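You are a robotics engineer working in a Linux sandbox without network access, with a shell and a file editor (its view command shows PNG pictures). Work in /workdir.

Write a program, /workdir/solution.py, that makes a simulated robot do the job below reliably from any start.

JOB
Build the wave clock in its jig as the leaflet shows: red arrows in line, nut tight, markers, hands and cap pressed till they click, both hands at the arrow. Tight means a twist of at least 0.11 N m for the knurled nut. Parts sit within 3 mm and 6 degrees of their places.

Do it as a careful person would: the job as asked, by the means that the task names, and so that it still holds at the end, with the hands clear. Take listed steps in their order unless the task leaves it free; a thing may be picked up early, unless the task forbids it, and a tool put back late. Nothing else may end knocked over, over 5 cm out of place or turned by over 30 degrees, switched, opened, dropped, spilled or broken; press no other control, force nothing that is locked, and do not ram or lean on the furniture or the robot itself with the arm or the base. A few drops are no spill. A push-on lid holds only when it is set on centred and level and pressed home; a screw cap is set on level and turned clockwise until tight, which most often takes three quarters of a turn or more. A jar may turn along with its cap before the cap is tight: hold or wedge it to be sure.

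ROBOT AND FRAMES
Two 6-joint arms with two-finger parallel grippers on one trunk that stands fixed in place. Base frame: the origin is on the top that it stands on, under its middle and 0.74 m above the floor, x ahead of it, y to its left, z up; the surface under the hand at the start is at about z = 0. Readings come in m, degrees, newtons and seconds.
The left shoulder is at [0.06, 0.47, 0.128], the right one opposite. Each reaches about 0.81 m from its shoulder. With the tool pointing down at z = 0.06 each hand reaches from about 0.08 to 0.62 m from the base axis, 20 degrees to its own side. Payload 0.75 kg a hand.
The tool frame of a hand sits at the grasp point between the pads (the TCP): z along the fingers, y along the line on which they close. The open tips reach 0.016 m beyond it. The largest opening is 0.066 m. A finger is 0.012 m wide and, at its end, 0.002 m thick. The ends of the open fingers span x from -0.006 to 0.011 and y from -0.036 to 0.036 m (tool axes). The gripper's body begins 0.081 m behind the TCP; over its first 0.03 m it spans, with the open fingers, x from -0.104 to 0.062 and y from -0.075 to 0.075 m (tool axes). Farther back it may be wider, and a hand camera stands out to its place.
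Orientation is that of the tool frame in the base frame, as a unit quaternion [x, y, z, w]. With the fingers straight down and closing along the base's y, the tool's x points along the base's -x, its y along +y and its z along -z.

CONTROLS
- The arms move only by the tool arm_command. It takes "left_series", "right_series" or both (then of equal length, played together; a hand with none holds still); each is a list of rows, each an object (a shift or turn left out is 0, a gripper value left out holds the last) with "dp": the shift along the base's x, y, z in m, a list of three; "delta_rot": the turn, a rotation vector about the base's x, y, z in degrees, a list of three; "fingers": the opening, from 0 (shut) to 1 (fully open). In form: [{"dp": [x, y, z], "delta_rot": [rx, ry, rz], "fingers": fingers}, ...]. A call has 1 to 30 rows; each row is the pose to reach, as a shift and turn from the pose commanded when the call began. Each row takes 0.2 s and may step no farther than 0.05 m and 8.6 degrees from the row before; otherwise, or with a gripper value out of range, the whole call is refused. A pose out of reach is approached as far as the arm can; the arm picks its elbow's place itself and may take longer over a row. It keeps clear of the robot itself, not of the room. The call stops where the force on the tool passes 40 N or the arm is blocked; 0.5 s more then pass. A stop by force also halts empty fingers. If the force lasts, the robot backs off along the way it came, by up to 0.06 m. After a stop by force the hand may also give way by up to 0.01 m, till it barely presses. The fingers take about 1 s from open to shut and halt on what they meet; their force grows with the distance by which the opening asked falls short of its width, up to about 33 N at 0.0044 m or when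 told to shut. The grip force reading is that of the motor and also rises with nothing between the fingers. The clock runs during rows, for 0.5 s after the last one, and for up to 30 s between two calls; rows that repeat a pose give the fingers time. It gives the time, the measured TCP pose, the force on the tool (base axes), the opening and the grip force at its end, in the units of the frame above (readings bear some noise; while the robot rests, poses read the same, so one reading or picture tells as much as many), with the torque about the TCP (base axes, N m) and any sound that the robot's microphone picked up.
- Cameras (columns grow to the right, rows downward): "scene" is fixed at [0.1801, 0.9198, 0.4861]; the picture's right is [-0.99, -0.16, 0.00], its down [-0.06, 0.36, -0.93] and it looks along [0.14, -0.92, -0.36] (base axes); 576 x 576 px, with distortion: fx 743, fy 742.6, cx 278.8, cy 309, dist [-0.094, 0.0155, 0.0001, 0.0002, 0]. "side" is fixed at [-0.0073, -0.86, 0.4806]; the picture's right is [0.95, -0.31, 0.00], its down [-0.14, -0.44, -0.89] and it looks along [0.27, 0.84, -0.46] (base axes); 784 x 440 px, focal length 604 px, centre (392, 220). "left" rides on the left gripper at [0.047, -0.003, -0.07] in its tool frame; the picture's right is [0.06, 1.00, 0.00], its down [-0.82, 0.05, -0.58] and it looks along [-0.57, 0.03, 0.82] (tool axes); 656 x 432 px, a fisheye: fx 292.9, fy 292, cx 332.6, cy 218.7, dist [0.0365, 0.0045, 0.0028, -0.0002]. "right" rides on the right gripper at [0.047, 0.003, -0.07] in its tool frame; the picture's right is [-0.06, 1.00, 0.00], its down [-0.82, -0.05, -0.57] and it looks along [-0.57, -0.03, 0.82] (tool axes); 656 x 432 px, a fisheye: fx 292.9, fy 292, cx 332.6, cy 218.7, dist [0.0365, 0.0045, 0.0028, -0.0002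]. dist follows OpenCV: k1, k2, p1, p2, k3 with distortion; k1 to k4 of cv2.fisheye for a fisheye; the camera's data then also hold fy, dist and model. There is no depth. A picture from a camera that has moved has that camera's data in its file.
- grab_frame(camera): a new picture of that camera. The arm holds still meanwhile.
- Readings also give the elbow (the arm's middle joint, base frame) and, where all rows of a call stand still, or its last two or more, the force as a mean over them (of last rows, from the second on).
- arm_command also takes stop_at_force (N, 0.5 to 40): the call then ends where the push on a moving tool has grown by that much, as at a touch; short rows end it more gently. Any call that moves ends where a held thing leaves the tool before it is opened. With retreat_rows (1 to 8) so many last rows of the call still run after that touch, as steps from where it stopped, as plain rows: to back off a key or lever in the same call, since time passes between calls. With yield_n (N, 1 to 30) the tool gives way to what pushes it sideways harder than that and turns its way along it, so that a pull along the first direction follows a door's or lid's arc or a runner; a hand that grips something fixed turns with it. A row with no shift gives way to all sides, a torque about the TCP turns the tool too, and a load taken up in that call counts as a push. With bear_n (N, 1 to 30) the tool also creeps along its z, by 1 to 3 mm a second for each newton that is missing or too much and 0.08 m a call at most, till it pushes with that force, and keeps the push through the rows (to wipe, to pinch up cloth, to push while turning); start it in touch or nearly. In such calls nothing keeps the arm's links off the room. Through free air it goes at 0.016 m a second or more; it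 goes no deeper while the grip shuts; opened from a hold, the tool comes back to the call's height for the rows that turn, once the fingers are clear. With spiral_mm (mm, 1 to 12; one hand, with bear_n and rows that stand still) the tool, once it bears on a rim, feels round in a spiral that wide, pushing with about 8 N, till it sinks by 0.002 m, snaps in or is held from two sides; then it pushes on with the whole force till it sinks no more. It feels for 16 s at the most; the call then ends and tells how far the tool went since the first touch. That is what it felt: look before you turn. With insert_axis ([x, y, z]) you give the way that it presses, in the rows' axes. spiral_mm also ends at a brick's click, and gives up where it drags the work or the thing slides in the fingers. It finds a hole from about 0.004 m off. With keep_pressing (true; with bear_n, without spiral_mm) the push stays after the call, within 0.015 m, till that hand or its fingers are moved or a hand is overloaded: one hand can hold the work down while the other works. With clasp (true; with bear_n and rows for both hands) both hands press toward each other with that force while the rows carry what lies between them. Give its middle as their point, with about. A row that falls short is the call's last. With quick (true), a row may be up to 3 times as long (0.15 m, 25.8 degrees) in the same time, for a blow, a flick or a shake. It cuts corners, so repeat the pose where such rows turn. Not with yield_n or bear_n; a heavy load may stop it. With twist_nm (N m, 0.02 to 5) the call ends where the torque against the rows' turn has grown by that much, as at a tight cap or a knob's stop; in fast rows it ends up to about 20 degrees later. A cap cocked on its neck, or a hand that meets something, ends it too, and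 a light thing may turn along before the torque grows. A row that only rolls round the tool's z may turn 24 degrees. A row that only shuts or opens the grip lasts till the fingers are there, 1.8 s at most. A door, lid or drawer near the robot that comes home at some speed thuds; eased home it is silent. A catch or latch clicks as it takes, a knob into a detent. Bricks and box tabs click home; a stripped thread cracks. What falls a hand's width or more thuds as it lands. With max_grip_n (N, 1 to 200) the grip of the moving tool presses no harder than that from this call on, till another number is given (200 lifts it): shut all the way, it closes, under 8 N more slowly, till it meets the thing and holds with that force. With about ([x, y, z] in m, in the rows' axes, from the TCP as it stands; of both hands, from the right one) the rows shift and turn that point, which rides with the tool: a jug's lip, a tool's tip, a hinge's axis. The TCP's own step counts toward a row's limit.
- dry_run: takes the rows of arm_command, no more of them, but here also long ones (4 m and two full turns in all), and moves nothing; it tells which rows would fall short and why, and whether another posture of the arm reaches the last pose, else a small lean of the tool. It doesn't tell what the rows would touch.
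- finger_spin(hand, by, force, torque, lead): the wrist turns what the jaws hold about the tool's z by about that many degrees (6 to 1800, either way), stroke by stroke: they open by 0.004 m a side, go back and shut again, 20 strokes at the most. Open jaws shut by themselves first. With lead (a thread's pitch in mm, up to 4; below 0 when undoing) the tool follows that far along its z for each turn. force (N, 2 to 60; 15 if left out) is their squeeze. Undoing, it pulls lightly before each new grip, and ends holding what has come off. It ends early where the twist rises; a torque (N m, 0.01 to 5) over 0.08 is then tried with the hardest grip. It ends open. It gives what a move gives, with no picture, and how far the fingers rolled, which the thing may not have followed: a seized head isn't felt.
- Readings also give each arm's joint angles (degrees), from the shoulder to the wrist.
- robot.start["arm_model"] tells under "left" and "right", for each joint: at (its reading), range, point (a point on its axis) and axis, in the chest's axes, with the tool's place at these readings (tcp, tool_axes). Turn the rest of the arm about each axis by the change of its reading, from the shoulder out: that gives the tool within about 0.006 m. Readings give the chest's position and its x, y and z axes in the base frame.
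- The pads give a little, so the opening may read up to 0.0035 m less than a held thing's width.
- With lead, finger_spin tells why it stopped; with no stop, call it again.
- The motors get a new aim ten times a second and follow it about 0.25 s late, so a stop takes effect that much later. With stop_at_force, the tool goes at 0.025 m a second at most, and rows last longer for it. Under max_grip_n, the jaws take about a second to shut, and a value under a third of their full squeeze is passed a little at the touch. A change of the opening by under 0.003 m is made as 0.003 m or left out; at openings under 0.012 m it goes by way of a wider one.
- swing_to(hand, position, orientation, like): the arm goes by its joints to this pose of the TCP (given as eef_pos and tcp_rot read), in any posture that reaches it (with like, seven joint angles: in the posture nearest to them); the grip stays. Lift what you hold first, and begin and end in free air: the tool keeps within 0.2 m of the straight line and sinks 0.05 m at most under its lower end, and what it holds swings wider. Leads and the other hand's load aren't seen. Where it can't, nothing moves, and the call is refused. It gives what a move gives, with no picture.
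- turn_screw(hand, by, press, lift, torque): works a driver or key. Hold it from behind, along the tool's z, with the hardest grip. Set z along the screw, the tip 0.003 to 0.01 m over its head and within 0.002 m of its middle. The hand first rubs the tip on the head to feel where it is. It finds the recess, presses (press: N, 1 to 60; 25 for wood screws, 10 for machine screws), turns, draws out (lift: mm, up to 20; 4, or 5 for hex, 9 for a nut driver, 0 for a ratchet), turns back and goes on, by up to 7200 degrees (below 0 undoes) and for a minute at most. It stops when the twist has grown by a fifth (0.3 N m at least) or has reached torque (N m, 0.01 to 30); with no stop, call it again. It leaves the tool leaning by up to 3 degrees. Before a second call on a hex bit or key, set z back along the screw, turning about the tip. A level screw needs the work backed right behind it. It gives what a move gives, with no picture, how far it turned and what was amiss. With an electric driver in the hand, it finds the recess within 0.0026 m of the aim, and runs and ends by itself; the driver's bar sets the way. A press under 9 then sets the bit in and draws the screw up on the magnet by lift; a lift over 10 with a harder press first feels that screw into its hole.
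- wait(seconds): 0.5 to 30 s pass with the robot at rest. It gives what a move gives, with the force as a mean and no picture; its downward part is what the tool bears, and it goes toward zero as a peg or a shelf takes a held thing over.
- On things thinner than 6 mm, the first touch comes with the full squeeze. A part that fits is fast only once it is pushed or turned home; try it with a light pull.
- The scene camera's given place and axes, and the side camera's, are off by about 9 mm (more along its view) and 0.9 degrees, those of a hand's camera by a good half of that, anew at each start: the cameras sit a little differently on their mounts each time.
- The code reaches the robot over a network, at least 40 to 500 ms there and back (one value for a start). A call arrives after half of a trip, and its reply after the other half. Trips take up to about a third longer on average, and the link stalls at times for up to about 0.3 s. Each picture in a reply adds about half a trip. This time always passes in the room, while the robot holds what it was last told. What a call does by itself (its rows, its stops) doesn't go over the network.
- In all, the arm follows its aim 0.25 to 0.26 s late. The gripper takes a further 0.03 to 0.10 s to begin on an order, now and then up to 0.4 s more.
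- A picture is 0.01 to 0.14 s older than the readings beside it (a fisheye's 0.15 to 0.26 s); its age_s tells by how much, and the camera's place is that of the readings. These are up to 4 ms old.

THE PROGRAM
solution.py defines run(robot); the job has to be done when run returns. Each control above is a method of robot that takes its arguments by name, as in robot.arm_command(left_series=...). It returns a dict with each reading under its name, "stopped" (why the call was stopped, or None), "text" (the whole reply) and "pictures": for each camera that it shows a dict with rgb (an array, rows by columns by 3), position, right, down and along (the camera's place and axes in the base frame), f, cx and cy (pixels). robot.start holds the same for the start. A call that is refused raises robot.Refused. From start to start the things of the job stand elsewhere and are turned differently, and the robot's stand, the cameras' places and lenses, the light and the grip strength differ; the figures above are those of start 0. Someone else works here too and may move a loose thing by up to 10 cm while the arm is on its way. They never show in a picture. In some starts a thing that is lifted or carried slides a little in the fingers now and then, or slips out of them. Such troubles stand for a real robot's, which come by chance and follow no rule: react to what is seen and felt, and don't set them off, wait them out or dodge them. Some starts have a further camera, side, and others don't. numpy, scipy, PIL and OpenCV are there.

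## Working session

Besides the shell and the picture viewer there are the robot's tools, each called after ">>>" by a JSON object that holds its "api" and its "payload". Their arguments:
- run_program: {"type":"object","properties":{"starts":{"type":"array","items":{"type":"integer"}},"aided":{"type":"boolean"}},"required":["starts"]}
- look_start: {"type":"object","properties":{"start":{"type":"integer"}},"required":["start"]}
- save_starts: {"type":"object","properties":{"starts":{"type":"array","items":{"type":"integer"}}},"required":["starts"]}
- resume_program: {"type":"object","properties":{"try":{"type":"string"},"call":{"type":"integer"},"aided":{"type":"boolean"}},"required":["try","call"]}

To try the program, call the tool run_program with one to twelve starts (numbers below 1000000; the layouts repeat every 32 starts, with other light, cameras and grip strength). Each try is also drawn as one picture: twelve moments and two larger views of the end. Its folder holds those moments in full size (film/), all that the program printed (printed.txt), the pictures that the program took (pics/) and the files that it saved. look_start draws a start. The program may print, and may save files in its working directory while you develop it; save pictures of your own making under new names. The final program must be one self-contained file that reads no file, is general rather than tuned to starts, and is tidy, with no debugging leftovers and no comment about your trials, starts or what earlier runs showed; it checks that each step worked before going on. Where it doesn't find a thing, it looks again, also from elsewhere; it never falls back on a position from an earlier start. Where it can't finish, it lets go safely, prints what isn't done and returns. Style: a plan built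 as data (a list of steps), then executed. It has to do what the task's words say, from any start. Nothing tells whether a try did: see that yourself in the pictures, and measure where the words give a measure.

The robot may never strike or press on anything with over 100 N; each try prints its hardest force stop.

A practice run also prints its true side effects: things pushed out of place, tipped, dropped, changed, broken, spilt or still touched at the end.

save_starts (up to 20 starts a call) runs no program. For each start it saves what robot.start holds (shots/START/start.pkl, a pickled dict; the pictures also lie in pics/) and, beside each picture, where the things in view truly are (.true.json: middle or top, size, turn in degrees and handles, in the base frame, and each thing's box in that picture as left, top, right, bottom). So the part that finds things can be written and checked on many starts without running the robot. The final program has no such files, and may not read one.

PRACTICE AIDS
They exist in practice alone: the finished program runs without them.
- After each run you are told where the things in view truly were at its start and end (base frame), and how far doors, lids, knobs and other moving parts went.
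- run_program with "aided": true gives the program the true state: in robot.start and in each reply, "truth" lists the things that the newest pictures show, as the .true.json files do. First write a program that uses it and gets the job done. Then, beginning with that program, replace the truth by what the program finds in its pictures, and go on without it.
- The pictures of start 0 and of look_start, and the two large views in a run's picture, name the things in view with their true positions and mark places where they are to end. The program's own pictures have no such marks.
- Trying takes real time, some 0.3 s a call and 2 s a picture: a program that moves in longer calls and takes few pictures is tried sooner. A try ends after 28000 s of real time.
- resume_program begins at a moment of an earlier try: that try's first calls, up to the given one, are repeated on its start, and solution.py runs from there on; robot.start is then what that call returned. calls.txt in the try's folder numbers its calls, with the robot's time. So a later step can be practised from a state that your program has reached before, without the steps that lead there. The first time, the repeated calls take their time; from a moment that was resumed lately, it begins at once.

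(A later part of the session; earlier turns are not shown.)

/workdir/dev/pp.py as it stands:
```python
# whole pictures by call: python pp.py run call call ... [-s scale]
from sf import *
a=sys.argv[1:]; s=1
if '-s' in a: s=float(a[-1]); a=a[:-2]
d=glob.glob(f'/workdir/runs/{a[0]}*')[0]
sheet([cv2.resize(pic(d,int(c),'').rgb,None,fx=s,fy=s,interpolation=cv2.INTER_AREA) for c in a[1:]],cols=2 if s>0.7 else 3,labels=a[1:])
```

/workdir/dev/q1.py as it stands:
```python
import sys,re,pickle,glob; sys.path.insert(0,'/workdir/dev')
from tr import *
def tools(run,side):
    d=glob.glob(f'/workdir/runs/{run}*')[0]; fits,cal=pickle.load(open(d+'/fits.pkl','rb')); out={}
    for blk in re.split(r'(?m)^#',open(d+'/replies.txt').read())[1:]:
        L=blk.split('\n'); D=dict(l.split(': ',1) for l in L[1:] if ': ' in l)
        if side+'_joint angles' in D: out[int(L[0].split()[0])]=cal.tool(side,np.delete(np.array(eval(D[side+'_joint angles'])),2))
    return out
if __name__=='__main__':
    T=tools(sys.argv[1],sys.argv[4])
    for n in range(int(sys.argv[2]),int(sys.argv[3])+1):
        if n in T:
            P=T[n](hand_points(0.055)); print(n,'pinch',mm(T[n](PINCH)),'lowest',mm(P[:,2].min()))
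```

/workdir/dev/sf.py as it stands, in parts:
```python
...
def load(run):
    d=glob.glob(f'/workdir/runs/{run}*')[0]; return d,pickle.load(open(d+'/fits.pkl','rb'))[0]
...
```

```bash
cd /workdir; cat src/k_job.py
```

```text
# ---------------------------------------------------------------- the job

MOVEMENT_TOP, SHOULDER_TOP, PIN_TOP = (POCKET_FLOOR + z for z in (0.016, 0.032, 0.0545))
FACE = POST_TOP + DIAL_THICKNESS
DIAL = Kind('dial', 'steel', DIAL_THICKNESS, DIAL_THICKNESS, [drum(2000 * DIAL_RADIUS, -6, 0)[k::4] for k in range(4)])
DIAL_LEAN = 6.5
PRESSES = (12, 20, 26, 31)
NUT_SEAT, NUT_TWIST = FACE + BRASS.height, 0.22
# For the parts that click on to the shaft: the heights at which they meet their spindle and at which they are home.
SPINDLES = {HOUR: (0.0715, 0.0637), MINUTE: (0.0795, 0.0722), CAP: (PIN_TOP, 0.0801)}
ATTEMPTS = 4


def drawn_back(tool):
    return tool.shifted(-0.055 * unit(tool.R[:, 2] * [1, 1, 0]))


class Job(Handler):
    """The leaflet's steps. Each raises Setback unless it has seen or felt that it worked."""
    clock_base = 'jig'

    def fitted(self, kind):
        return next(part for part in self.parts if part.kind is kind and part.fitted)

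    def on_shaft(self, z):
        """The pose on the shaft at a height, facing the arrows."""
        base, jig = self.places[self.clock_base], self.places['jig']
        return level([*(base if self.clock_base == 'dial' else self.fitted(MOVEMENT).pose).p[:2], z], jig.yaw + wrap(base.yaw - jig.yaw) / 2)

    def fetch_for_shaft(self, kind, z):
        return self.fetch(kind, self.clock_base, self.places[self.clock_base].inverse() @ self.on_shaft(z))

    def record(self, part, pose):
        part.pose, part.fitted = pose, True
        self.parts.append(part)

    def take_in_bench(self):
        self.survey(KIT, self.scenes())
        for picture in self.cal.pictures:
            picture.forget()

    def fit_movement(self):
        """Dips one corner into the pocket, slides it against the walls and lays the movement flat."""
        arm = self.fetch(MOVEMENT, 'jig', level(Z * (POCKET_FLOOR + 0.0015)))
        self.deliver(arm, 0.025)
        part, held, seat = arm.load.part, arm.load.held, self.places['jig'] @ level(Z * POCKET_FLOOR)
        corner = np.array([-0.028, -0.028 * SENSE[arm.side], 0])
        inward = seat.R @ unit(-corner)

        def tool(tipped, inset):
            return seat.turned(np.cross(inward, Z) * 5.5 * tipped, seat(corner)).shifted(inward * inset + Z * 0.0005) @ held.inverse()

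        for _ in range(3):
            arm.settle(tool(1, 0.004).shifted(Z * 0.011), 0.0008, 0.003)
            arm.go(tool(1, 0.004), step=0.003, free=False)
            arm.follow([arm.yielding(tool(1, 0.004 - 0.0065 * k), -k * (inward + Z), held(corner)) for k in (0.25, 0.5, 0.75, 1, 1)], free=False)
            arm.follow([arm.yielding(tool(1 - k, -0.002), -0.6 * inward - (1 + 3 * k) * Z, held.p) for k in (0.2, 0.4, 0.6, 0.8, 1, 1)], free=False)
            if (arm.pose @ held).p[2] < POCKET_FLOOR + 0.004:
                break
            arm.go(arm.pose.shifted(Z * 0.012), step=0.006, free=False)
            self.deliver(arm, 0.025)
            held, seat = arm.load.held, self.places['jig'] @ level(Z * POCKET_FLOOR)
        else:
            raise Setback('the movement does not go into the pocket')
        arm.go(arm.pose, free=False)
        self.let_go(arm, 0.04)
        part.pose = seat
        self.parts.append(part)
        views = list(map(self.view, self.close_views(seat(Z * 0.02), 0.18, arm)))
        fits = [fit_part(SHAFT, seat.shifted(Z * lift), (2, 2, 3, 3, 3, 0.01), views) for lift in (0, 0.005)]
        part.pose = max(fits, key=lambda fit: fit.count).pose
        if max(fit.support for fit in fits) < 0.5 or abs(part.pose.p[2] - POCKET_FLOOR) > 0.002 or part.pose.tilt > 2.5:
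            raise Setback('the movement does not lie flat in the pocket')
        part.pose, part.fitted = fit_part(SHAFT, level([*part.pose.p[:2], POCKET_FLOOR], seat.yaw), (1, 1, 0.5, 0.01, 0.01, 0.01), views, 0.002).pose, True

    def thread(self, kind, z):
        """Lowers a part over the shaft to the height z and lets go of it there."""
        arm = self.fetch_for_shaft(kind, z)
        part, tool = arm.load.part, self.deliver(arm, PIN_TOP + 0.014 - z)
        arm.settle(tool.shifted(Z * (PIN_TOP + 0.005 - z)), 0.0006, 0.0015)
        arm.go(tool.shifted(Z * 0.004), step=0.005, free=False)
        arm.go(tool, step=0.003, free=False)
        self.check_grip(arm)
        if arm.pose.p[2] - tool.p[2] > 0.004:
            raise Setback(f'the {kind.name} does not go over the shaft')
        self.let_go(arm, 0.015)
        self.record(part, self.on_shaft(z))

    def tamp(self, kind, seat):
        """Presses a washer down round the shaft, which also tells how high it sits."""
        washer = self.fitted(kind)
        washer.pose = self.on_shaft(seat)
        if self.press(washer.pose(Z * kind.height), 0.013, [4], 0.014, [self.fitted(MOVEMENT)]) > 0.003:
            raise Setback(f'the {kind.name} does not sit on its seat')

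    def clear_jig(self):
        """Takes away the loose parts that the dial would cover."""
        jig = self.places['jig'].p
        self.take_stock(list(self.looks(self.right, jig, 0.24, 4 if any(map(self.missing, KIT)) else 2, VIEWS, 20)), jig, DIAL_RADIUS + 0.04)
        for _ in range(len(self.parts)):
            for arm in self.arms.values():
                if arm.load:
                    self.set_down(arm)
            covered = [part for part in self.loose() if norm((part.middle - jig)[:2]) < DIAL_RADIUS + 0.025]
            if not covered:
                return
            if self.inspect(covered[0]):
                self.restage(covered[0])
        raise Setback('the jig could not be cleared')

    def dial_over_seat(self, held, height):
        """The left tool's pose that holds the dial at a height over its seat, its far side leaning down."""
        tool = self.on_shaft(FACE) @ held.inverse()
        return tool.turned(np.cross(Z, unit(tool.R[:, 2])) * DIAL_LEAN, self.on_shaft(FACE).p).shifted(Z * height)

    def dial_carry(self, tool, held):
        """The tool poses that carry the dial from its stand to above its seat."""
        start, end = tool.shifted(Z * 0.08) @ held, self.dial_over_seat(held, 0.06) @ held
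        return [start.towards(end, part) @ held.inverse() for part in (0, 0.25, 0.5, 0.75, 1)]

    def plan_dial_grip(self):
        """The left tool's pose at the dial's rim, and the dial's pose in that tool, that leave most room on the whole way."""
        arm, dial, solids, best = self.left, self.places['dial'], self.solids(['dial']), (0.0, None)
        rim = np.vstack(DIAL.solids)
        for skew, side, roll in itertools.product((0, 15, -15, 30, -30, 45, -45), range(0, 360, 5), (90, -90)):
            tool = Pose(dial.p + 0.092 * heading(side) + Z * 0.0205, attitude(side + 180 + skew, 80, roll))
            held = tool.inverse() @ dial.shifted(Z * 0.0235).turned(heading(side + 270 + skew) * 10, tool.p)
            end = self.dial_over_seat(held, 0.011)
            poses = [tool, drawn_back(tool), end, drawn_back(end)] + self.dial_carry(tool, held)
            if not all(map(arm.reaches, poses)):
                continue
            joints = np.array([arm.joints(pose) for pose in poses])
            room = min(0.02, (joints[:, 2].min() - 30) / 1000, (np.abs(joints[:, 4]).min() - 10) / 700, (JOINT_RANGE[:, 1] - joints).min() / 400) - abs(skew) / 9000
            for k, pose in enumerate(poses):
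                if room > best[0]:
                    low = [solid for solid in solids[1:] if k > 1 or solid is not self.stand]
                    room = min(room, self.headroom(arm, pose), gap(low, pose(hand_points(FULL_OPENING))), gap(low, *limb_balls(self.cal, 'left', joints[k])),
                               gap(self.tall_solids(), (pose @ held)(rim)) if k > 3 else 1)
            if room > best[0]:
                best = room, (tool, held)
        if not best[1]:
            raise Setback('the left hand finds no way to take the dial to the jig')
        return best[1]

    def take_dial(self):
        """Slides the open left hand over the dial's rim, shuts it and carries the dial to above the jig."""
        arm = self.left
        if not self.refit('dial', self.close_views(self.places['dial'].p, 0.2, arm)):
            self.find_again('dial')
        tool, held = self.plan_dial_grip()
        self.travel(arm, drawn_back(tool).shifted(Z * 0.03), opening=FULL_OPENING, rest=STILL)
        seen = fit_shape(dial_shape, self.places['dial'], (2, 2, 0.3, 0.1, 0.1, 1.5), [self.view(arm.look())])
        if seen.support < 0.25 or norm(seen.pose.p - self.places['dial'].p) > 0.006:
            raise Setback('the dial is no longer where it was seen')
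        arm.settle(drawn_back(tool), 0.001, 0.0015)
        arm.go(tool, step=0.01, free=False)
        arm.fingers(0, 8, max_grip_n=200)
        if not 0.003 < arm.width < 0.009:
            self.release_dial()
            raise Setback('the dial was not gripped')
        arm.load, arm.doubt = Load(Part(DIAL, self.places.pop('dial')), held, 'jig', Pose(), origin=tool), 1.0
        arm.go(*self.dial_carry(tool, held), step=0.02)

    def release_dial(self):
        """Lowers the dial's near rim on the opening finger and draws the hand back."""
        arm = self.left
        for opening in (0.012, 0.024, 0.038, 0.052, FULL_OPENING):
            arm.fingers(opening, 2)
        arm.load = None
        arm.go(drawn_back(arm.pose), step=0.01, free=False)

    def watch_dial(self, expected, reach):
        """The dial's pose as the right camera sees it."""
        views = [self.view(self.right.look())]
        fit = fit_shape(partial(dial_shape, centre=False), expected, (6, 6, 6, 3, 3, 4), views, reach)
        fit = fit_shape(partial(dial_shape, centre=False), fit.pose, (2, 2, 2, 1, 1, 3), views, 0.004)
        if fit.support < 0.4:
            raise Setback('the dial is not where it should be')
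        return fit.pose

    def fit_dial(self):
        """The left hand carries the dial by its rim; the right camera guides it over the shaft and on to the posts."""
        left, right = self.left, self.right
        if not left.load and 'dial' not in self.places:
            raise Setback('the dial has been dropped')
        if not left.load:
            self.take_dial()
        load = left.load
        left.settle(self.dial_over_seat(load.held, 0.06), 0.003, 0.003)
        self.check_grip(left)
        in_the_way = [pillar(centre - Z * 0.08, 0.12, 0.16) for centre in (*limb_balls(self.cal, 'left', left.q)[0], left.pose(-Z * 0.06))]
        viewpoints = self.viewpoints(right, self.on_shaft(PIN_TOP).p, 0.21, [(pitch, roll, 0) for pitch in (0, 12, -12, 24) for roll in (0, 60, -60)])
        viewpoint = next((pose for pose in viewpoints if gap(in_the_way, pose(hand_points(FULL_OPENING))) > 0.01 and pose.p[2] > 0.16), None)
        if viewpoint is None:
            raise Setback('the right camera cannot watch the dial')
        right.go(right.pose.shifted(Z * max(0, viewpoint.p[2] - right.pose.p[2])), viewpoint, rest=STILL)
        for height, within in ((0.06, 0.01), (0.042, 0.001), (0.0165, 0.0005)):
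            for _ in range(6):
                left.go(self.dial_over_seat(load.held, height), step=0.007, rest=STILL, free=height > 0.02)
                seen = self.watch_dial(left.pose @ load.held, 0.012 if height > 0.05 else 0.004)
                load.held = left.pose.inverse() @ seen
                if norm((seen(-Z * 0.003) - self.on_shaft(0).p)[:2]) < within:
                    break
        left.go(self.dial_over_seat(load.held, 0.0095), step=0.003, rest=STILL, free=False)
        self.places['dial'] = self.on_shaft(FACE)
        self.release_dial()
        seen = self.watch_dial(self.on_shaft(FACE), 0.008)
        self.places['dial'] = level([*seen.p[:2], FACE], seen.yaw)
        self.travel(left, REST['left'], alone=False)
        if abs(seen.p[2] - FACE) > 0.002 or seen.tilt > 1.5 or abs(wrap(seen.yaw - self.places['jig'].yaw)) > 3:
            raise Setback('the dial does not lie right on its posts')
        self.clock_base = 'dial'
        self.fitted(MOVEMENT).pose = self.on_shaft(POCKET_FLOOR)

    def see(self, kind, seat, arm=None):
        """How a part that should have this pose on the dial shows in close views."""
        pictures = self.close_views(seat.p, 0.17 if kind in POINTED else 0.15, arm)
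        self.refit('dial', pictures)
        starts = [seat.shifted(Z * lift).turned(Z * yaw) for lift in (-0.003, 0, 0.003, 0.007) for yaw in ((0, 7, -7, 15, -15) if kind in POINTED else (0,))]
        return best_fit(kind, starts, (1.5, 1.5, 3, 1, 1, 4 if kind in POINTED else 0.01), list(map(self.view, pictures)))

    def nut_holds(self, arm):
        """Turns the gripped nut on by small steps; tells whether it took the full twist twice running."""
        twists = []
        while len(twists) < 3 or (len(twists) < 12 and max(twists[-2:]) > 0.08):
            arm.send([arm.command.turned(arm.command.R[:, 2] * roll, arm.command(PINCH)) for roll in (1.5, 3, 3, 3, 3)])
            twists.append(arm.twist)
            if len(twists) > 1 and min(twists[-2:]) > NUT_TWIST:
                return True
        return False

    def tighten_nut(self):
        """Runs the nut down stroke by stroke, bearing on it so that the clock stays still, until it takes the twist."""
        nut, arm = self.fitted(NUT), self.left
        nut.pose = level(self.see(NUT, nut.pose, arm).pose.p)
        yaw, opening = bearing(nut.pose.p - SHOULDER['left']), opening_for(NUT)

        def tool(roll, push=0):
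            R = attitude(yaw, 0, roll)
            return arm.yielding(Pose([*nut.pose.p[:2], max(nut.pose.p[2] + 0.0015, NUT_SEAT + 0.0022)] - R @ PINCH, R), -Z * push, PINCH)

        for _ in range(24):
            if norm(arm.pose(PINCH) - nut.pose.p) > 0.02:
                self.travel(arm, tool(-120).shifted(Z * 0.03), opening=opening)
                arm.settle(tool(-120).shifted(Z * 0.012), 0.001, 0.002)
            arm.go(tool(-120), step=0.005)
            arm.settle(tool(-120), 0.001, 0.001, 4)
            arm.fingers(0, 4, max_grip_n=200)
            arm.follow([tool(-120, 6)], free=False)
            arm.follow([tool(roll, 6) for roll in np.linspace(-112, 88, 26)] + [tool(88, 4)], free=False, twist_nm=0.07)
            tight, width = (arm.cut_short or arm.twist > 0.1) and self.nut_holds(arm), arm.width
            arm.follow([arm.pose], opening, free=False)
            if abs(width - NUT.width) > 0.004:
                raise Setback('the fingers have lost the nut')
            nut.pose.p[2] = max(NUT_SEAT, nut.pose.p[2] - 0.00045)
            if tight:
                break
        else:
            raise Setback('the nut does not get tight')
        arm.go(arm.pose.shifted(Z * 0.035), step=0.01, free=False)
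        nut.pose = self.on_shaft(NUT_SEAT)
        if self.see(NUT, nut.pose, arm).pose.p[2] > NUT_SEAT + 0.002:
            raise Setback('the nut is not down on its washer')
        self.check_arrows()

    def check_arrows(self):
        if abs(wrap(self.places['dial'].yaw - self.places['jig'].yaw)) > 5:
            raise Setback('the red arrows are not in line')

    def push_in(self, arm, entry, clear):
        """Lowers the load from a clear height above its goal to its seat's rim, entry above the goal, feels for the way in and presses it home."""
        load, tool, clicks = arm.load, self.aim(arm), sum(self.clicks)
        kind, at = load.part.kind, load.held.p

        def clicked():
            return sum(self.clicks) > clicks

        def height():
            return arm.pose.p[2] - self.aim(arm).p[2]

        arm.settle(tool.shifted(Z * clear), 0.0004, 0.0012, 8)
        arm.go(tool.shifted(Z * (entry - 0.002)), step=0.0015 if kind.peg else 0.003, free=False)
        if height() < entry + 0.003:
            arm.push(tool.shifted(Z * (entry - 0.003)), (2, 4, 4, 4), at)
        for number in range(3):
            if clicked() or (height() < entry - 0.0015 and (kind.peg or number)) or (number and kind.peg):
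                break
            arm.send([arm.command] * 5, bear_n=10, spiral_mm=3 if kind.peg else 2, insert_axis=[0, 0, -1])
        if not clicked():
            self.bear(arm, Pose([*arm.pose.p[:2], tool.p[2]], tool.R), at, PRESSES if height() < entry else PRESSES[:1], tool.p[2] - 0.0015)
            arm.push(Pose(arm.pose.p, tool.R), (8, 5, 3, 3), at)
        self.check_grip(arm)
        if not clicked():
            self.measure_load(arm, arm.look())
            if height() > entry - 0.001:
                raise Setback(f'the {kind.name} does not find its way in')
        self.let_go(arm)
        self.record(load.part, self.places['dial'] @ load.goal)

    def press_home(self):
        """Presses on the push-fit parts with the fingertips, the latest first, until there has been a click for each."""
        parts = [part for part in self.parts if part.fitted and part.kind in PUSH_FITS]
        for part in parts[::-1]:
            if sum(self.clicks) < len(parts) and (part.kind.peg or part is parts[-1]):
                self.press(part.pose(Z * part.kind.height), 0.008 * (part.kind in HANDS), PRESSES)
                if sum(self.clicks) < len(parts):
                    self.confirm(part)
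        if sum(self.clicks) < len(parts):
            print('All parts are seen in their places, though one was not heard to click.')
        self.clicks[:] = [len(parts)]

    def confirm(self, part):
        """Looks whether a part that has not clicked is home all the same; if it is not even in its seat, it counts as loose again."""
        seen = self.see(part.kind, part.pose)
        if seen.support < 0.4 or norm(seen.pose.p - part.pose.p) > 0.0055:
            part.pose, part.fitted = seen.pose, False
        if not part.fitted or seen.pose.p[2] - part.pose.p[2] > 0.0018:
            raise Setback(f'the {part.kind.name} has not clicked home')

    def vacant(self, kind, seat):
        return not any(part.fitted and part.kind is kind and norm(part.pose.p - seat.p) < 0.01 for part in self.parts)

    def fit_marker(self, hour):
        kind, seat = SMALL if hour % 3 else LARGE, level(dial_hole(hour))
        if self.vacant(kind, self.places['dial'] @ seat):
            arm = self.fetch(kind, 'dial', seat)
            self.deliver(arm, 0.02)
            self.push_in(arm, kind.peg, kind.peg + 0.0025)
        self.press_home()

    def fit_on_shaft(self, kind):
        """Presses a hand or the cap on to its spindle, and sees that it sits and points right."""
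        entry, seat = SPINDLES[kind]
        if self.vacant(kind, self.on_shaft(seat)):
            arm = self.fetch_for_shaft(kind, seat)
            self.deliver(arm, PIN_TOP + 0.014 - seat)
            self.push_in(arm, entry - seat, PIN_TOP + 0.004 - seat)
        self.press_home()
        seen = self.see(kind, self.on_shaft(seat))
        if seen.support < 0.3 or norm(seen.pose.p - self.on_shaft(seat).p) > 0.004:
            raise Setback(f'the {kind.name} is not seen on the shaft')
        if kind in HANDS and abs(wrap(seen.pose.yaw - self.places['dial'].yaw)) > 6:
            raise Setback(f'the {kind.name} does not point at the arrow')

    def check_clock(self):
        """Looks the finished clock over."""
        pictures = list(self.looks(self.left, self.on_shaft(FACE).p, 0.22, 3, CLOSE_VIEWS, 20))
        if not self.refit('dial', pictures):
            raise Setback('the dial is not seen in its place')
        self.check_arrows()
        for part in (part for part in self.parts if part.kind in (MINUTE, CAP)):
            fit = fit_part(part.kind, part.pose, (1, 1, 1.5, 0.5, 0.5, 2), list(map(self.view, pictures)))
            if fit.support < 0.3 or norm(fit.pose.p - part.pose.p) > 0.003 or (part.kind is MINUTE and abs(wrap(fit.pose.yaw - self.places['dial'].yaw)) > 5):
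                raise Setback(f'the {part.kind.name} is not seen in its place')

    def back_off(self, arm):
        """Draws a hand away from what it may be touching; its load it keeps."""
        if arm.load and arm.width < arm.load.part.kind.width - 0.005:
            arm.load = None
        if gap(self.solids(), arm.pose(hand_points(arm.width))) < 0.02:
            if not arm.load:
                arm.fingers(min(FULL_OPENING, arm.width + 0.011))
            arm.go(drawn_back(arm.pose) if arm.pose.tilt < 115 and not arm.load else arm.pose.shifted(Z * 0.03), step=0.008, free=False)

    def recover(self):
        """After a setback, brings both hands clear and looks for whatever has got lost."""
        for arm in self.arms.values():
            self.back_off(arm)
        lost = list(filter(self.missing, KIT))
        if lost and self.parts and not any(arm.load for arm in self.arms.values()):
            self.survey(lost)

    def put_back(self, arm):
        """Returns the load to where it was taken from."""
        origin = arm.load.origin
        if arm.load.part.kind is DIAL:
            arm.go(*self.dial_carry(origin, arm.load.held)[::-1], origin, step=0.015, free=False)
            self.release_dial()
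        else:
            self.travel(arm, origin.shifted(Z * 0.02))
            arm.go(origin.shifted(Z * 0.001), step=0.005, free=False)
            self.let_go(arm)

    def stand_down(self):
        """Lets go of everything and takes both arms away from the work."""
        for arm in sorted(self.arms.values(), key=lambda arm: bool(arm.load)):
            with suppress(Setback):
                self.back_off(arm)
                if arm.load:
                    self.put_back(arm)
                self.travel(arm, REST[arm.side], alone=False, opening=FULL_OPENING)

    def attempt(self, action):
        """Carries out one step, trying again after a setback; tells whether it worked."""
        for number in range(ATTEMPTS):
            try:
                if number:
                    self.recover()
                action()
                return True
            except Setback as setback:
                print(f'Setback: {setback}.')
        return False

    def plan(self):
        """The steps, in the leaflet's order, each as a name and an action."""
        steps = [('cameras placed against the fingers', self.learn_fingers),
                 ('left arm calibrated', self.calibrate_left),
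                 ('right arm calibrated', self.calibrate_right),
                 ('parts found', self.take_in_bench),
                 ('movement in the pocket', self.fit_movement),
                 ('rubber washer on the shaft', partial(self.thread, RUBBER, MOVEMENT_TOP + 0.006)),
                 ('rubber washer down', partial(self.tamp, RUBBER, MOVEMENT_TOP)),
                 ('room for the dial', self.clear_jig),
                 ('dial on the posts, arrows in line', self.fit_dial),
                 ('brass washer on the shaft', partial(self.thread, BRASS, FACE + 0.006)),
                 ('brass washer down', partial(self.tamp, BRASS, FACE)),
                 ('nut on the shaft', partial(self.thread, NUT, SHOULDER_TOP)),
                 ('nut tight', self.tighten_nut)]
        steps += [(f'marker clicked in at {hour}', partial(self.fit_marker, hour)) for hour in (12, 3, 6, 9, 1, 2, 4, 5, 7, 8, 10, 11)]
        steps += [(f'{kind.name} clicked on', partial(self.fit_on_shaft, kind)) for kind in (HOUR, MINUTE, CAP)]
        return steps + [('clock looked over', self.check_clock)]


def run(robot):
    job = Job(robot)
    steps = job.plan()
    try:
        while steps and job.attempt(steps[0][1]):
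            steps.pop(0)
    finally:
        job.stand_down()
    print('Not done: ' + '; '.join(name for name, _ in steps) + '.' if steps else 'The clock is built.')
```

```bash
cd /workdir; cat dev/lg.sh; grep -n "STEP\|PRINT" runs/036_start2/log.txt | head -40
```

```text
# sh lg.sh run [from-step [to-step]] : condensed log
f=$(ls -d /workdir/runs/$1*|head -1)/log.txt
awk -v a="STEP ${2:-0} " -v b="STEP ${3:-99} " 'index($0,a){f=1} index($0,b){f=0} f' $f | grep -v -E 'examine|DONE|board_shape' | sed -E "s/the (left|right) tool went since the first touch/went/; s/, 'stopped in row.*\] at / at /; s/stopped in row [0-9]+ \((left|right) hand\): //; s/; the commanded pose is now the measured one//; s/ cpu[0-9.]+//; s/ +/ /g; s/ marker//; s/gripyaw lean/lean/; s/, / /g" | cut -c1-${W:-170}
1:#0 STEP 0 cameras placed against the fingers
3:#10 STEP 1 left arm calibrated
9:#39 STEP 2 right arm calibrated
13:#70 STEP 3 parts found
16:#100 STEP 4 movement in the pocket
34:#129 STEP 5 rubber washer on the shaft
43:#148 PRINT Setback: the rubber washer does not go over the shaft.
49:#162 STEP 6 rubber washer down
54:#168 STEP 7 room for the dial
84:#419 PRINT Setback: the jig could not be cleared.
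113:#670 PRINT Setback: the jig could not be cleared.
143:#921 PRINT Setback: the jig could not be cleared.
173:#1172 PRINT Setback: the jig could not be cleared.
```

```bash
cd /workdir; sed -n 34,70p runs/036_start2/log.txt | cut -c1-220; cat dev/sf.py | head -40
```

```text
#129 STEP 5 rubber washer on the shaft
#133   fit refit board_shape d [0.1, 0.1, 0.2] [-0.  -0.   0.1] sup 0.99/122 -> [393.7, -211.3, 0.2] yaw-93.7 tilt0.0
#133   examine minute hand 0.82 [425.8, -113.0, 16.2] yaw-93.9 tilt0.3 d [-0.2, -0.3, 0.1]
#133   examine rubber washer 0.74 [374.7, -119.7, 16.2] yaw-93.8 tilt0.1 d [-0.3, -0.4, 0.2]
#133   plan_move rubber washer [374.7, -119.7, 16.2] yaw-93.8 tilt0.1 right gripyaw  lean 20/20 depth 4.5 to jig [301.4, 100.4, 52.0] yaw60.1 tilt0.0 q [ 52.  21. 104. -16.  39.  35.] [69. 46. 53. -5. 63.  9.] cpu0.3
#135   fit take rubber washer d [0.4, -0.0, 0.0] [ 0. -0.  0.] sup 0.59/57 -> [375.1, -119.7, 16.2] yaw-93.8 tilt0.1
#142   take w 0.0211 cpu0.2
#144   fit measure_load rubber washer d [0.1, -0.0, 0.2] [-0.  -0.6 -0. ] sup 1.00/61 -> [0.1, -0.0, 0.2]
#144   fit refit jig_shape d [-0.1, -0.0, -0.1] [ 0.  -0.   0.1] sup 0.60/65 -> [301.9, 100.8, -0.1] yaw0.1 tilt0.0
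#148 PRINT Setback: the rubber washer does not go over the shaft.
#148 RECOVER
#151   fit measure_load rubber washer d [0.0, 0.0, 4.1] [ 0.  -0.5  0. ] sup 0.34/22 -> [0.0, 0.0, 4.1]
#151   fit refit jig_shape d [-0.2, -0.1, -0.0] [-0.  -0.  -0.1] sup 0.63/71 -> [301.7, 100.7, -0.0] yaw0.1 tilt0.0
#159   let_go [301.1, 100.8, 53.7] yaw59.9 tilt0.3 miss [0.0, 0.4, 1.7]
#162 DONE 5 clock 382.6
#162 STEP 6 rubber washer down
#166     push4 at [302.8, 103.9, 52.9] F [-2.6 -6.9  0.2]
#167     push0 at [303.1, 103.8, 52.8] F [-0.6 -1.4 -1.3]
#168   press height 1.8 cpu0.1
#168 DONE 6 clock 392.9
#168 STEP 7 room for the dial
#172   examine small marker 0.62 [306.9, 51.5, 12.0] yaw0.0 tilt0.0 d [-0.2, -0.1, 0.0]
#176   examine small marker 0.47 [307.4, 52.1, 12.0] yaw0.0 tilt0.0 d [0.6, 0.6, -0.0]
#176   examine small marker 0.47 [307.4, 52.1, 12.0] yaw0.0 tilt0.0 d None
#189   examine small marker 0.46 [307.4, 51.9, 12.0] yaw-0.0 tilt0.0 d [0.4, 0.7, -0.0]
#189   examine small marker 0.46 [307.4, 51.9, 12.0] yaw0.0 tilt0.0 d None
#202   examine small marker 0.44 [307.2, 51.9, 12.0] yaw0.0 tilt0.0 d [0.4, 0.7, -0.0]
#215   examine small marker 0.42 [307.5, 52.5, 12.0] yaw-0.0 tilt0.0 d [0.8, 1.3, -0.0]
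#228   examine small marker 0.45 [307.4, 52.1, 12.0] yaw-0.0 tilt0.0 d [0.5, 0.9, -0.0]
#228   examine small marker 0.45 [307.4, 52.1, 12.0] yaw-0.0 tilt0.0 d None
#241   examine small marker 0.46 [307.2, 52.5, 12.0] yaw0.0 tilt0.0 d [0.5, 0.7, -0.0]
#241   examine small marker 0.46 [307.3, 52.5, 12.0] yaw0.0 tilt0.0 d None
#254   examine small marker 0.45 [307.7, 52.5, 12.0] yaw-0.0 tilt0.0 d [0.7, 1.2, -0.0]
#267   examine small marker 0.45 [307.3, 52.1, 12.0] yaw-0.0 tilt0.0 d [0.3, 0.8, -0.0]
#280   examine small marker 0.45 [307.2, 51.9, 12.0] yaw0.0 tilt0.0 d [0.4, 0.5, -0.0]
#280   examine small marker 0.45 [307.3, 51.9, 12.0] yaw0.0 tilt0.0 d None
#293   examine small marker 0.43 [306.8, 51.5, 11.9] yaw0.0 tilt0.0 d [-0.0, -0.6, -0.0]
# show fits: python sf.py run call[:who] ...
from dv import *
import sys,glob
def load(run):
    d=glob.glob(f'/workdir/runs/{run}*')[0]; return d,pickle.load(open(d+'/fits.pkl','rb'))[0]
class P: pass
def pic(d,call,side):
    calls=[int(l.split()[0]) for l in open(d+'/calls.txt') if 'grab_frame' in l]; files=sorted((f for f in glob.glob(d+'/pics/*.png') if '/000_' not in f),key=lambda f:int(f.split('/')[-1].split('_')[0]))
    p=P(); p.rgb=cv2.imread(files[calls.index(call)-len(calls)])[:,:,::-1].copy(); return p
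def views(d,V,cal):
    out=[]
    for c,side,cam,width in V:
        p=Picture.__new__(Picture); p.rgb=pic(d,c,side).rgb; p.side,p.width,p.cal,p.layers,p.lens,p.call=side,width,cal,{},cam,c; out.append((p,cam))
    return out
if __name__=='__main__':
  ims=[];lab=[]
  for spec in sys.argv[1:]:
    run,call,*who=spec.split(':'); d,F=load(run)
    S=[f for f in F if f[0]==int(call) and (not who or who[0] in f[1] or who[0] in getattr(f[2],'name',''))]
    n,w,what,f,V=max(S,key=lambda f:f[3].count or f[3].support) if len(who)<2 else S[int(who[1])]
    for c,side,cam,width in V:
        p=pic(d,c,side)
        if isinstance(what,Kind): im=crop(p,cam,what,f.pose,*((149,1) if what in POINTED else (49,3)))
        else:
            im=p.rgb
            for o,_ in what(f.pose.inverse()(cam.p)):
                for u in cam.project(f.pose(o.points)): cv2.circle(im,tuple(u.round().astype(int).tolist()),1,(255,0,255),-1)
            im=cv2.resize(im,(455,299),interpolation=cv2.INTER_AREA)
        ims.append(im); lab.append(f'{run} #{c} {w[:8]} {f.support:.2f}')
  sheet(ims,cols=4 if max(i.shape[1] for i in ims)<310 else 3,labels=lab)
```

```bash
cd /workdir/dev; python sf.py 036_start2:172 036_start2:176 036_start2:189; python - <<'E'
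import json,glob
for f in glob.glob('/workdir/shots/2/pics/*.true.json')[:2]:
    for t in json.load(open(f))['things'] if isinstance(json.load(open(f)),dict) else json.load(open(f)): print(str(t)[:170])
    break
E
```

```text
{'name': 'clock movement', 'centre': [0.246, -0.394, 0.027], 'size': [0.056, 0.078, 0.054], 'yaw': 149.0, 'tilt': 0, 'foot_top_z': [0.0, 0.055], 'box': [582, 152, 626, 18
{'name': 'poured clock dial', 'centre': [0.294, 0.398, 0.043], 'size': [0.22, 0.22, 0.006], 'yaw': -117.0, 'tilt': 0, 'foot_top_z': [0.04, 0.046], 'box': [129, 166, 249, 
{'name': 'rubber washer', 'centre': [0.372, -0.121, 0.018], 'size': [0.024, 0.024, 0.003], 'yaw': -94.0, 'tilt': 0, 'foot_top_z': [0.016, 0.019], 'box': [448, 129, 460, 1
{'name': 'brass washer', 'centre': [0.368, -0.181, 0.017], 'size': [0.02, 0.02, 0.002], 'yaw': -94.0, 'tilt': 0, 'foot_top_z': [0.016, 0.018], 'box': [479, 127, 490, 137]
{'name': 'knurled nut', 'centre': [0.364, -0.241, 0.019], 'size': [0.019, 0.019, 0.006], 'yaw': -94.0, 'tilt': 0, 'foot_top_z': [0.016, 0.022], 'box': [510, 122, 521, 133
{'name': 'large hour marker', 'centre': [0.149, -0.03, 0.008], 'size': [0.018, 0.018, 0.015], 'yaw': 157.0, 'tilt': 0, 'foot_top_z': [0.0, 0.015], 'box': [427, 253, 437, 
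{'name': 'large hour marker', 'centre': [0.152, -0.13, 0.014], 'size': [0.018, 0.018, 0.015], 'yaw': -97.0, 'tilt': 0, 'foot_top_z': [0.007, 0.022], 'box': [479, 240, 489
{'name': 'large hour marker', 'centre': [0.147, -0.17, 0.014], 'size': [0.018, 0.018, 0.015], 'yaw': -97.0, 'tilt': 0, 'foot_top_z': [0.007, 0.022], 'box': [500, 239, 510
{'name': 'large hour marker', 'centre': [0.142, -0.209, 0.014], 'size': [0.018, 0.018, 0.015], 'yaw': -97.0, 'tilt': 0, 'foot_top_z': [0.007, 0.022], 'box': [521, 237, 53
{'name': 'small hour marker', 'centre': [0.145, 0.083, 0.008], 'size': [0.013, 0.013, 0.015], 'yaw': -9.0, 'tilt': 0, 'foot_top_z': [0.0, 0.015], 'box': [370, 268, 377, 2
{'name': 'small hour marker', 'centre': [0.197, -0.096, 0.014], 'size': [0.013, 0.013, 0.015], 'yaw': -94.0, 'tilt': 0, 'foot_top_z': [0.007, 0.022], 'box': [457, 222, 46
{'name': 'small hour marker', 'centre': [0.187, -0.174, 0.014], 'size': [0.013, 0.013, 0.015], 'yaw': -97.0, 'tilt': 0, 'foot_top_z': [0.007, 0.022], 'box': [499, 219, 50
{'name': 'small hour marker', 'centre': [0.182, -0.214, 0.014], 'size': [0.013, 0.013, 0.015], 'yaw': -97.0, 'tilt': 0, 'foot_top_z': [0.007, 0.022], 'box': [520, 217, 52
{'name': 'small hour marker', 'centre': [0.305, 0.051, 0.014], 'size': [0.013, 0.013, 0.015], 'yaw': 47.0, 'tilt': 0, 'foot_top_z': [0.006, 0.021], 'box': [370, 182, 377,
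{'name': 'small hour marker', 'centre': [0.366, -0.045, 0.008], 'size': [0.013, 0.013, 0.015], 'yaw': -56.0, 'tilt': 0, 'foot_top_z': [0.0, 0.015], 'box': [413, 143, 420,
{'name': 'small hour marker', 'centre': [0.226, -0.179, 0.014], 'size': [0.013, 0.013, 0.015], 'yaw': -97.0, 'tilt': 0, 'foot_top_z': [0.007, 0.022], 'box': [497, 198, 50Traceback (most recent call last):
  File "/workdir/dev/sf.py", line 20, in <module>
    n,w,what,f,V=max(S,key=lambda f:f[3].count or f[3].support) if len(who)<2 else S[int(who[1])]
                 ~~~^^^^^^^^^^^^^^^^^^^^^^^^^^^^^^^^^^^^^^^^^^^
ValueError: max() iterable argument is empty
```

View /workdir/tmp/m.png

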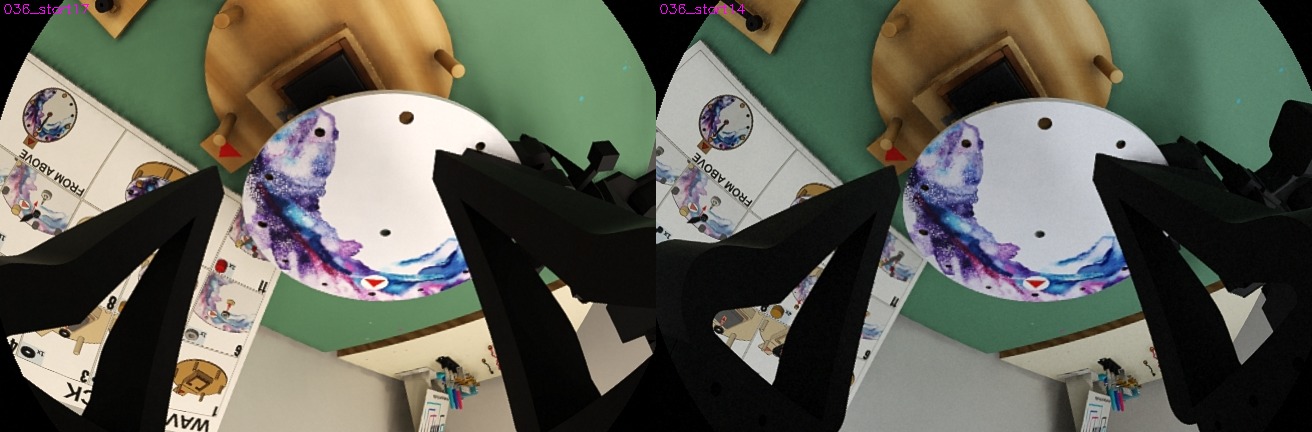

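```bash
cd /workdir/dev; python sf.py 036_start2:172 036_start2:176
```

```text
Traceback (most recent call last):
  File "/workdir/dev/sf.py", line 20, in <module>
    n,w,what,f,V=max(S,key=lambda f:f[3].count or f[3].support) if len(who)<2 else S[int(who[1])]
                 ~~~^^^^^^^^^^^^^^^^^^^^^^^^^^^^^^^^^^^^^^^^^^^
ValueError: max() iterable argument is empty
```

View /workdir/tmp/m.png

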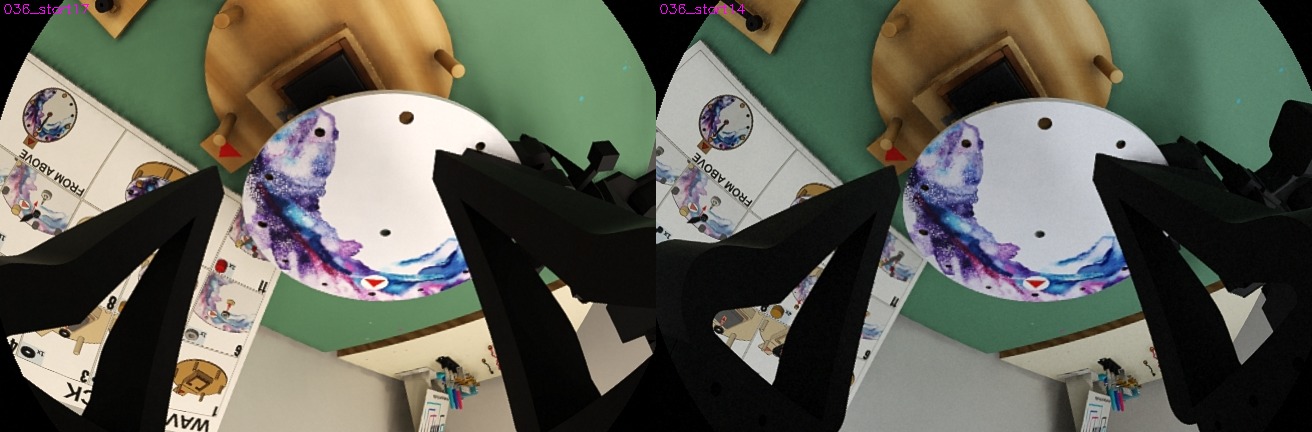

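```bash
cd /workdir/dev; ls /workdir/runs | grep 036; python - <<'E'
from sf import *
d,F=load('036_start2'); print(d,len(F),[ (f[0],f[1]) for f in F if 160<f[0]<200])
E
```

```text
036_start14
036_start15
036_start17
036_start2
036_start21
036_start22
036_start23
036_start5
/workdir/runs/036_start23 112 [(161, 'examine'), (161, 'examine'), (165, 'examine'), (168, 'take'), (176, 'measure_load'), (176, 'refit'), (188, 'refit'), (191, 'take_dial')]
```

```bash
cd /workdir/dev; sed -i "s#d=glob.glob(f'/workdir/runs/{run}\*')\[0\]#d=sorted(glob.glob(f'/workdir/runs/{run}*'))[0]#" sf.py; grep -n "glob.glob(f'/workdir/runs" *.py | cut -c1-150; python sf.py 036_start2:172 036_start2:176 036_start2:189
```

```text
hist.py:5:d=glob.glob(f'/workdir/runs/{sys.argv[1]}*')[0]; a,b,side=int(sys.argv[2]),int(sys.argv[3]),sys.argv[4]
pp.py:5:d=glob.glob(f'/workdir/runs/{a[0]}*')[0]
q1.py:4:    d=glob.glob(f'/workdir/runs/{run}*')[0]; fits,cal=pickle.load(open(d+'/fits.pkl','rb')); out={}
q2.py:5:for d in sorted(sum((glob.glob(f'/workdir/runs/{r}*') for r in sys.argv[1:]),[])):
q3.py:5:for d in sorted(sum((glob.glob(f'/workdir/runs/{r}*') for r in sys.argv[1:]),[])):
rp.py:4:t=open(glob.glob(f'/workdir/runs/{run}*')[0]+'/replies.txt').read()
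sf.py:5:    d=sorted(glob.glob(f'/workdir/runs/{run}*'))[0]; return d,pickle.load(open(d+'/fits.pkl','rb'))[0]
```

View /workdir/tmp/m.png

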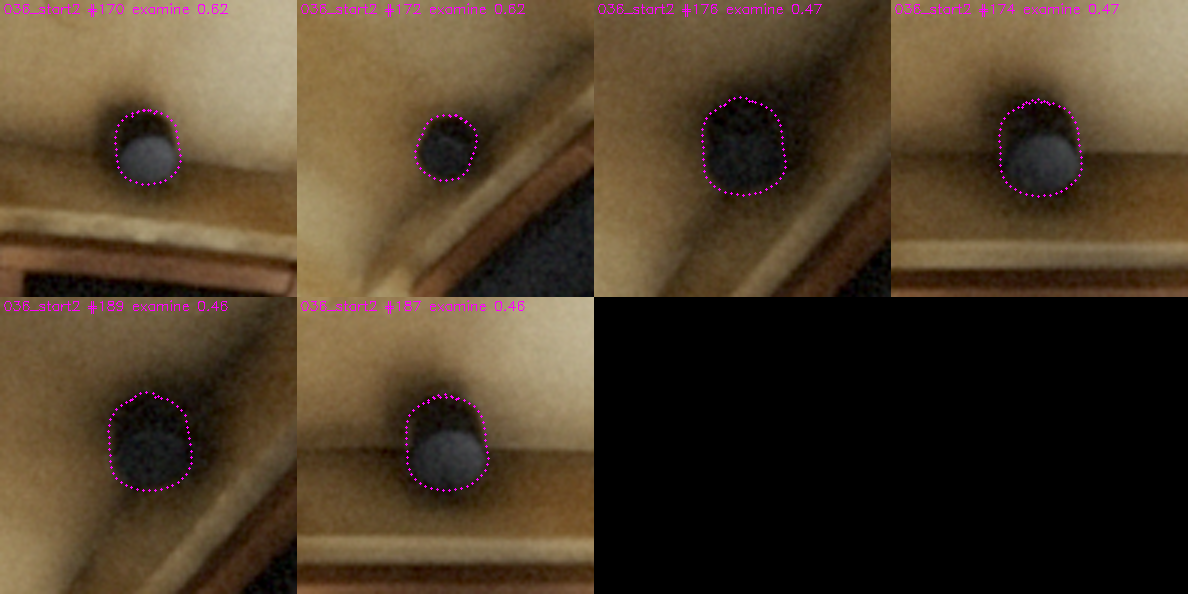

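```bash
cd /workdir/dev; sed -i -E "s#glob.glob\((f'/workdir/runs/\{[a-z.0-9\[]*\]?\}\*')\)\[0\]#sorted(glob.glob(\1))[0]#" pp.py q1.py rp.py; grep -n "glob.glob" pp.py q1.py rp.py | cut -c1-120; cat rp.py; python rp.py 036_start2 144 160 right; grep -n "does not go over" ../runs/036*/log.txt
```

```text
pp.py:5:d=sorted(glob.glob(f'/workdir/runs/{a[0]}*'))[0]
q1.py:4:    d=sorted(glob.glob(f'/workdir/runs/{run}*'))[0]; fits,cal=pickle.load(open(d+'/fits.pkl','rb')); out={}
rp.py:4:t=open(sorted(glob.glob(f'/workdir/runs/{run}*'))[0]+'/replies.txt').read()
# rp.py run from to side : condensed replies
import sys,re,glob
run,a,b,side=sys.argv[1],int(sys.argv[2]),int(sys.argv[3]),sys.argv[4]
t=open(sorted(glob.glob(f'/workdir/runs/{run}*'))[0]+'/replies.txt').read()
for blk in re.split(r'(?m)^#',t)[1:]:
    L=blk.split('\n'); n=int(L[0].split()[0])
    if a<=n<=b:
        d=dict(l.split(': ',1) for l in L[1:] if ': ' in l)
        ex=[l[:70] for l in L[1:] if l and not l.startswith(('left_','right_','chest','clock','stops so far','left joints','right joints'))]
        print(L[0].replace('arm_command ',''),d.get(side+'_eef_pos'),'F',d.get(side+'_contact_force'),'T',d.get(side+'_ft_torque'),'w',d.get(side+'_grip_width'),'q',d.get(side+'_joint angles') if len(sys.argv)>5 else '',ex or '')
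145 {} [4] [0.3026, 0.099, 0.098] F [-0.6, -0.9, 0.5] T [-0.1, 0.0, -0.01] w 0.0211 q  
146 {} [4] [0.3014, 0.1, 0.0976] F [3.3, 7.0, -0.3] T [-0.09, 0.0, -0.01] w 0.0211 q  
147 {} [12] [0.3012, 0.0993, 0.068] F [1.3, 3.3, 3.0] T [-0.07, 0.11, 0.0] w 0.0221 q  
148 {} [8] [0.3017, 0.0999, 0.0668] F [-4.6, -10.7, -1.2] T [0.17, -0.13, 0.01] w 0.0221 q  
149 {} [9] [0.3017, 0.0994, 0.0928] F [5.8, 13.4, 1.0] T [-0.16, 0.14, -0.01] w 0.0221 q  
150 {} [8] [0.302, 0.0983, 0.102] F [3.0, 7.2, -0.4] T [-0.11, 0.14, 0.01] w 0.0221 q  
152 {} [4] [0.3017, 0.0982, 0.0954] F [1.0, 2.8, 0.0] T [-0.12, 0.09, 0.01] w 0.0221 q  
153 {} [4] [0.3019, 0.0981, 0.0989] F [-3.5, -7.6, -2.7] T [0.17, -0.04, 0.01] w 0.0221 q  
154 {} [4] [0.3023, 0.1009, 0.1024] F [2.1, 4.4, 1.0] T [0.01, -0.09, 0.03] w 0.0221 q  
155 {} [4] [0.3017, 0.0984, 0.0969] F [0.9, 2.0, -0.3] T [0.02, 0.08, -0.02] w 0.0221 q  
156 {} [4] [0.3006, 0.0997, 0.1014] F [1.9, 1.0, -0.5] T [-0.05, 0.07, 0.01] w 0.0221 q  
157 {} [4] [0.3, 0.0984, 0.0952] F [0.6, 2.4, -1.8] T [0.17, -0.03, 0.04] w 0.0221 q  
158 {} [11] [0.3013, 0.1001, 0.0669] F [2.3, 4.8, 2.5] T [-0.18, 0.14, -0.03] w 0.0221 q  
159 {} [7] [0.3009, 0.1, 0.063] F [-3.9, -8.9, -0.5] T [0.13, -0.12, 0.04] w 0.0221 q  
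160 {} [2] [0.3009, 0.1002, 0.0634] F [-3.2, -8.5, -1.7] T [0.21, -0.12, 0.04] w 0.0269 q  
../runs/036_start2/log.txt:43:#148 PRINT Setback: the rubber washer does not go over the shaft.
../runs/036_start23/log.txt:100:#244 PRINT Setback: the brass washer does not go over the shaft.
../runs/036_start23/log.txt:104:#252 PRINT Setback: the brass washer does not go over the shaft.
../runs/036_start5/log.txt:84:#250 PRINT Setback: the brass washer does not go over the shaft.
```

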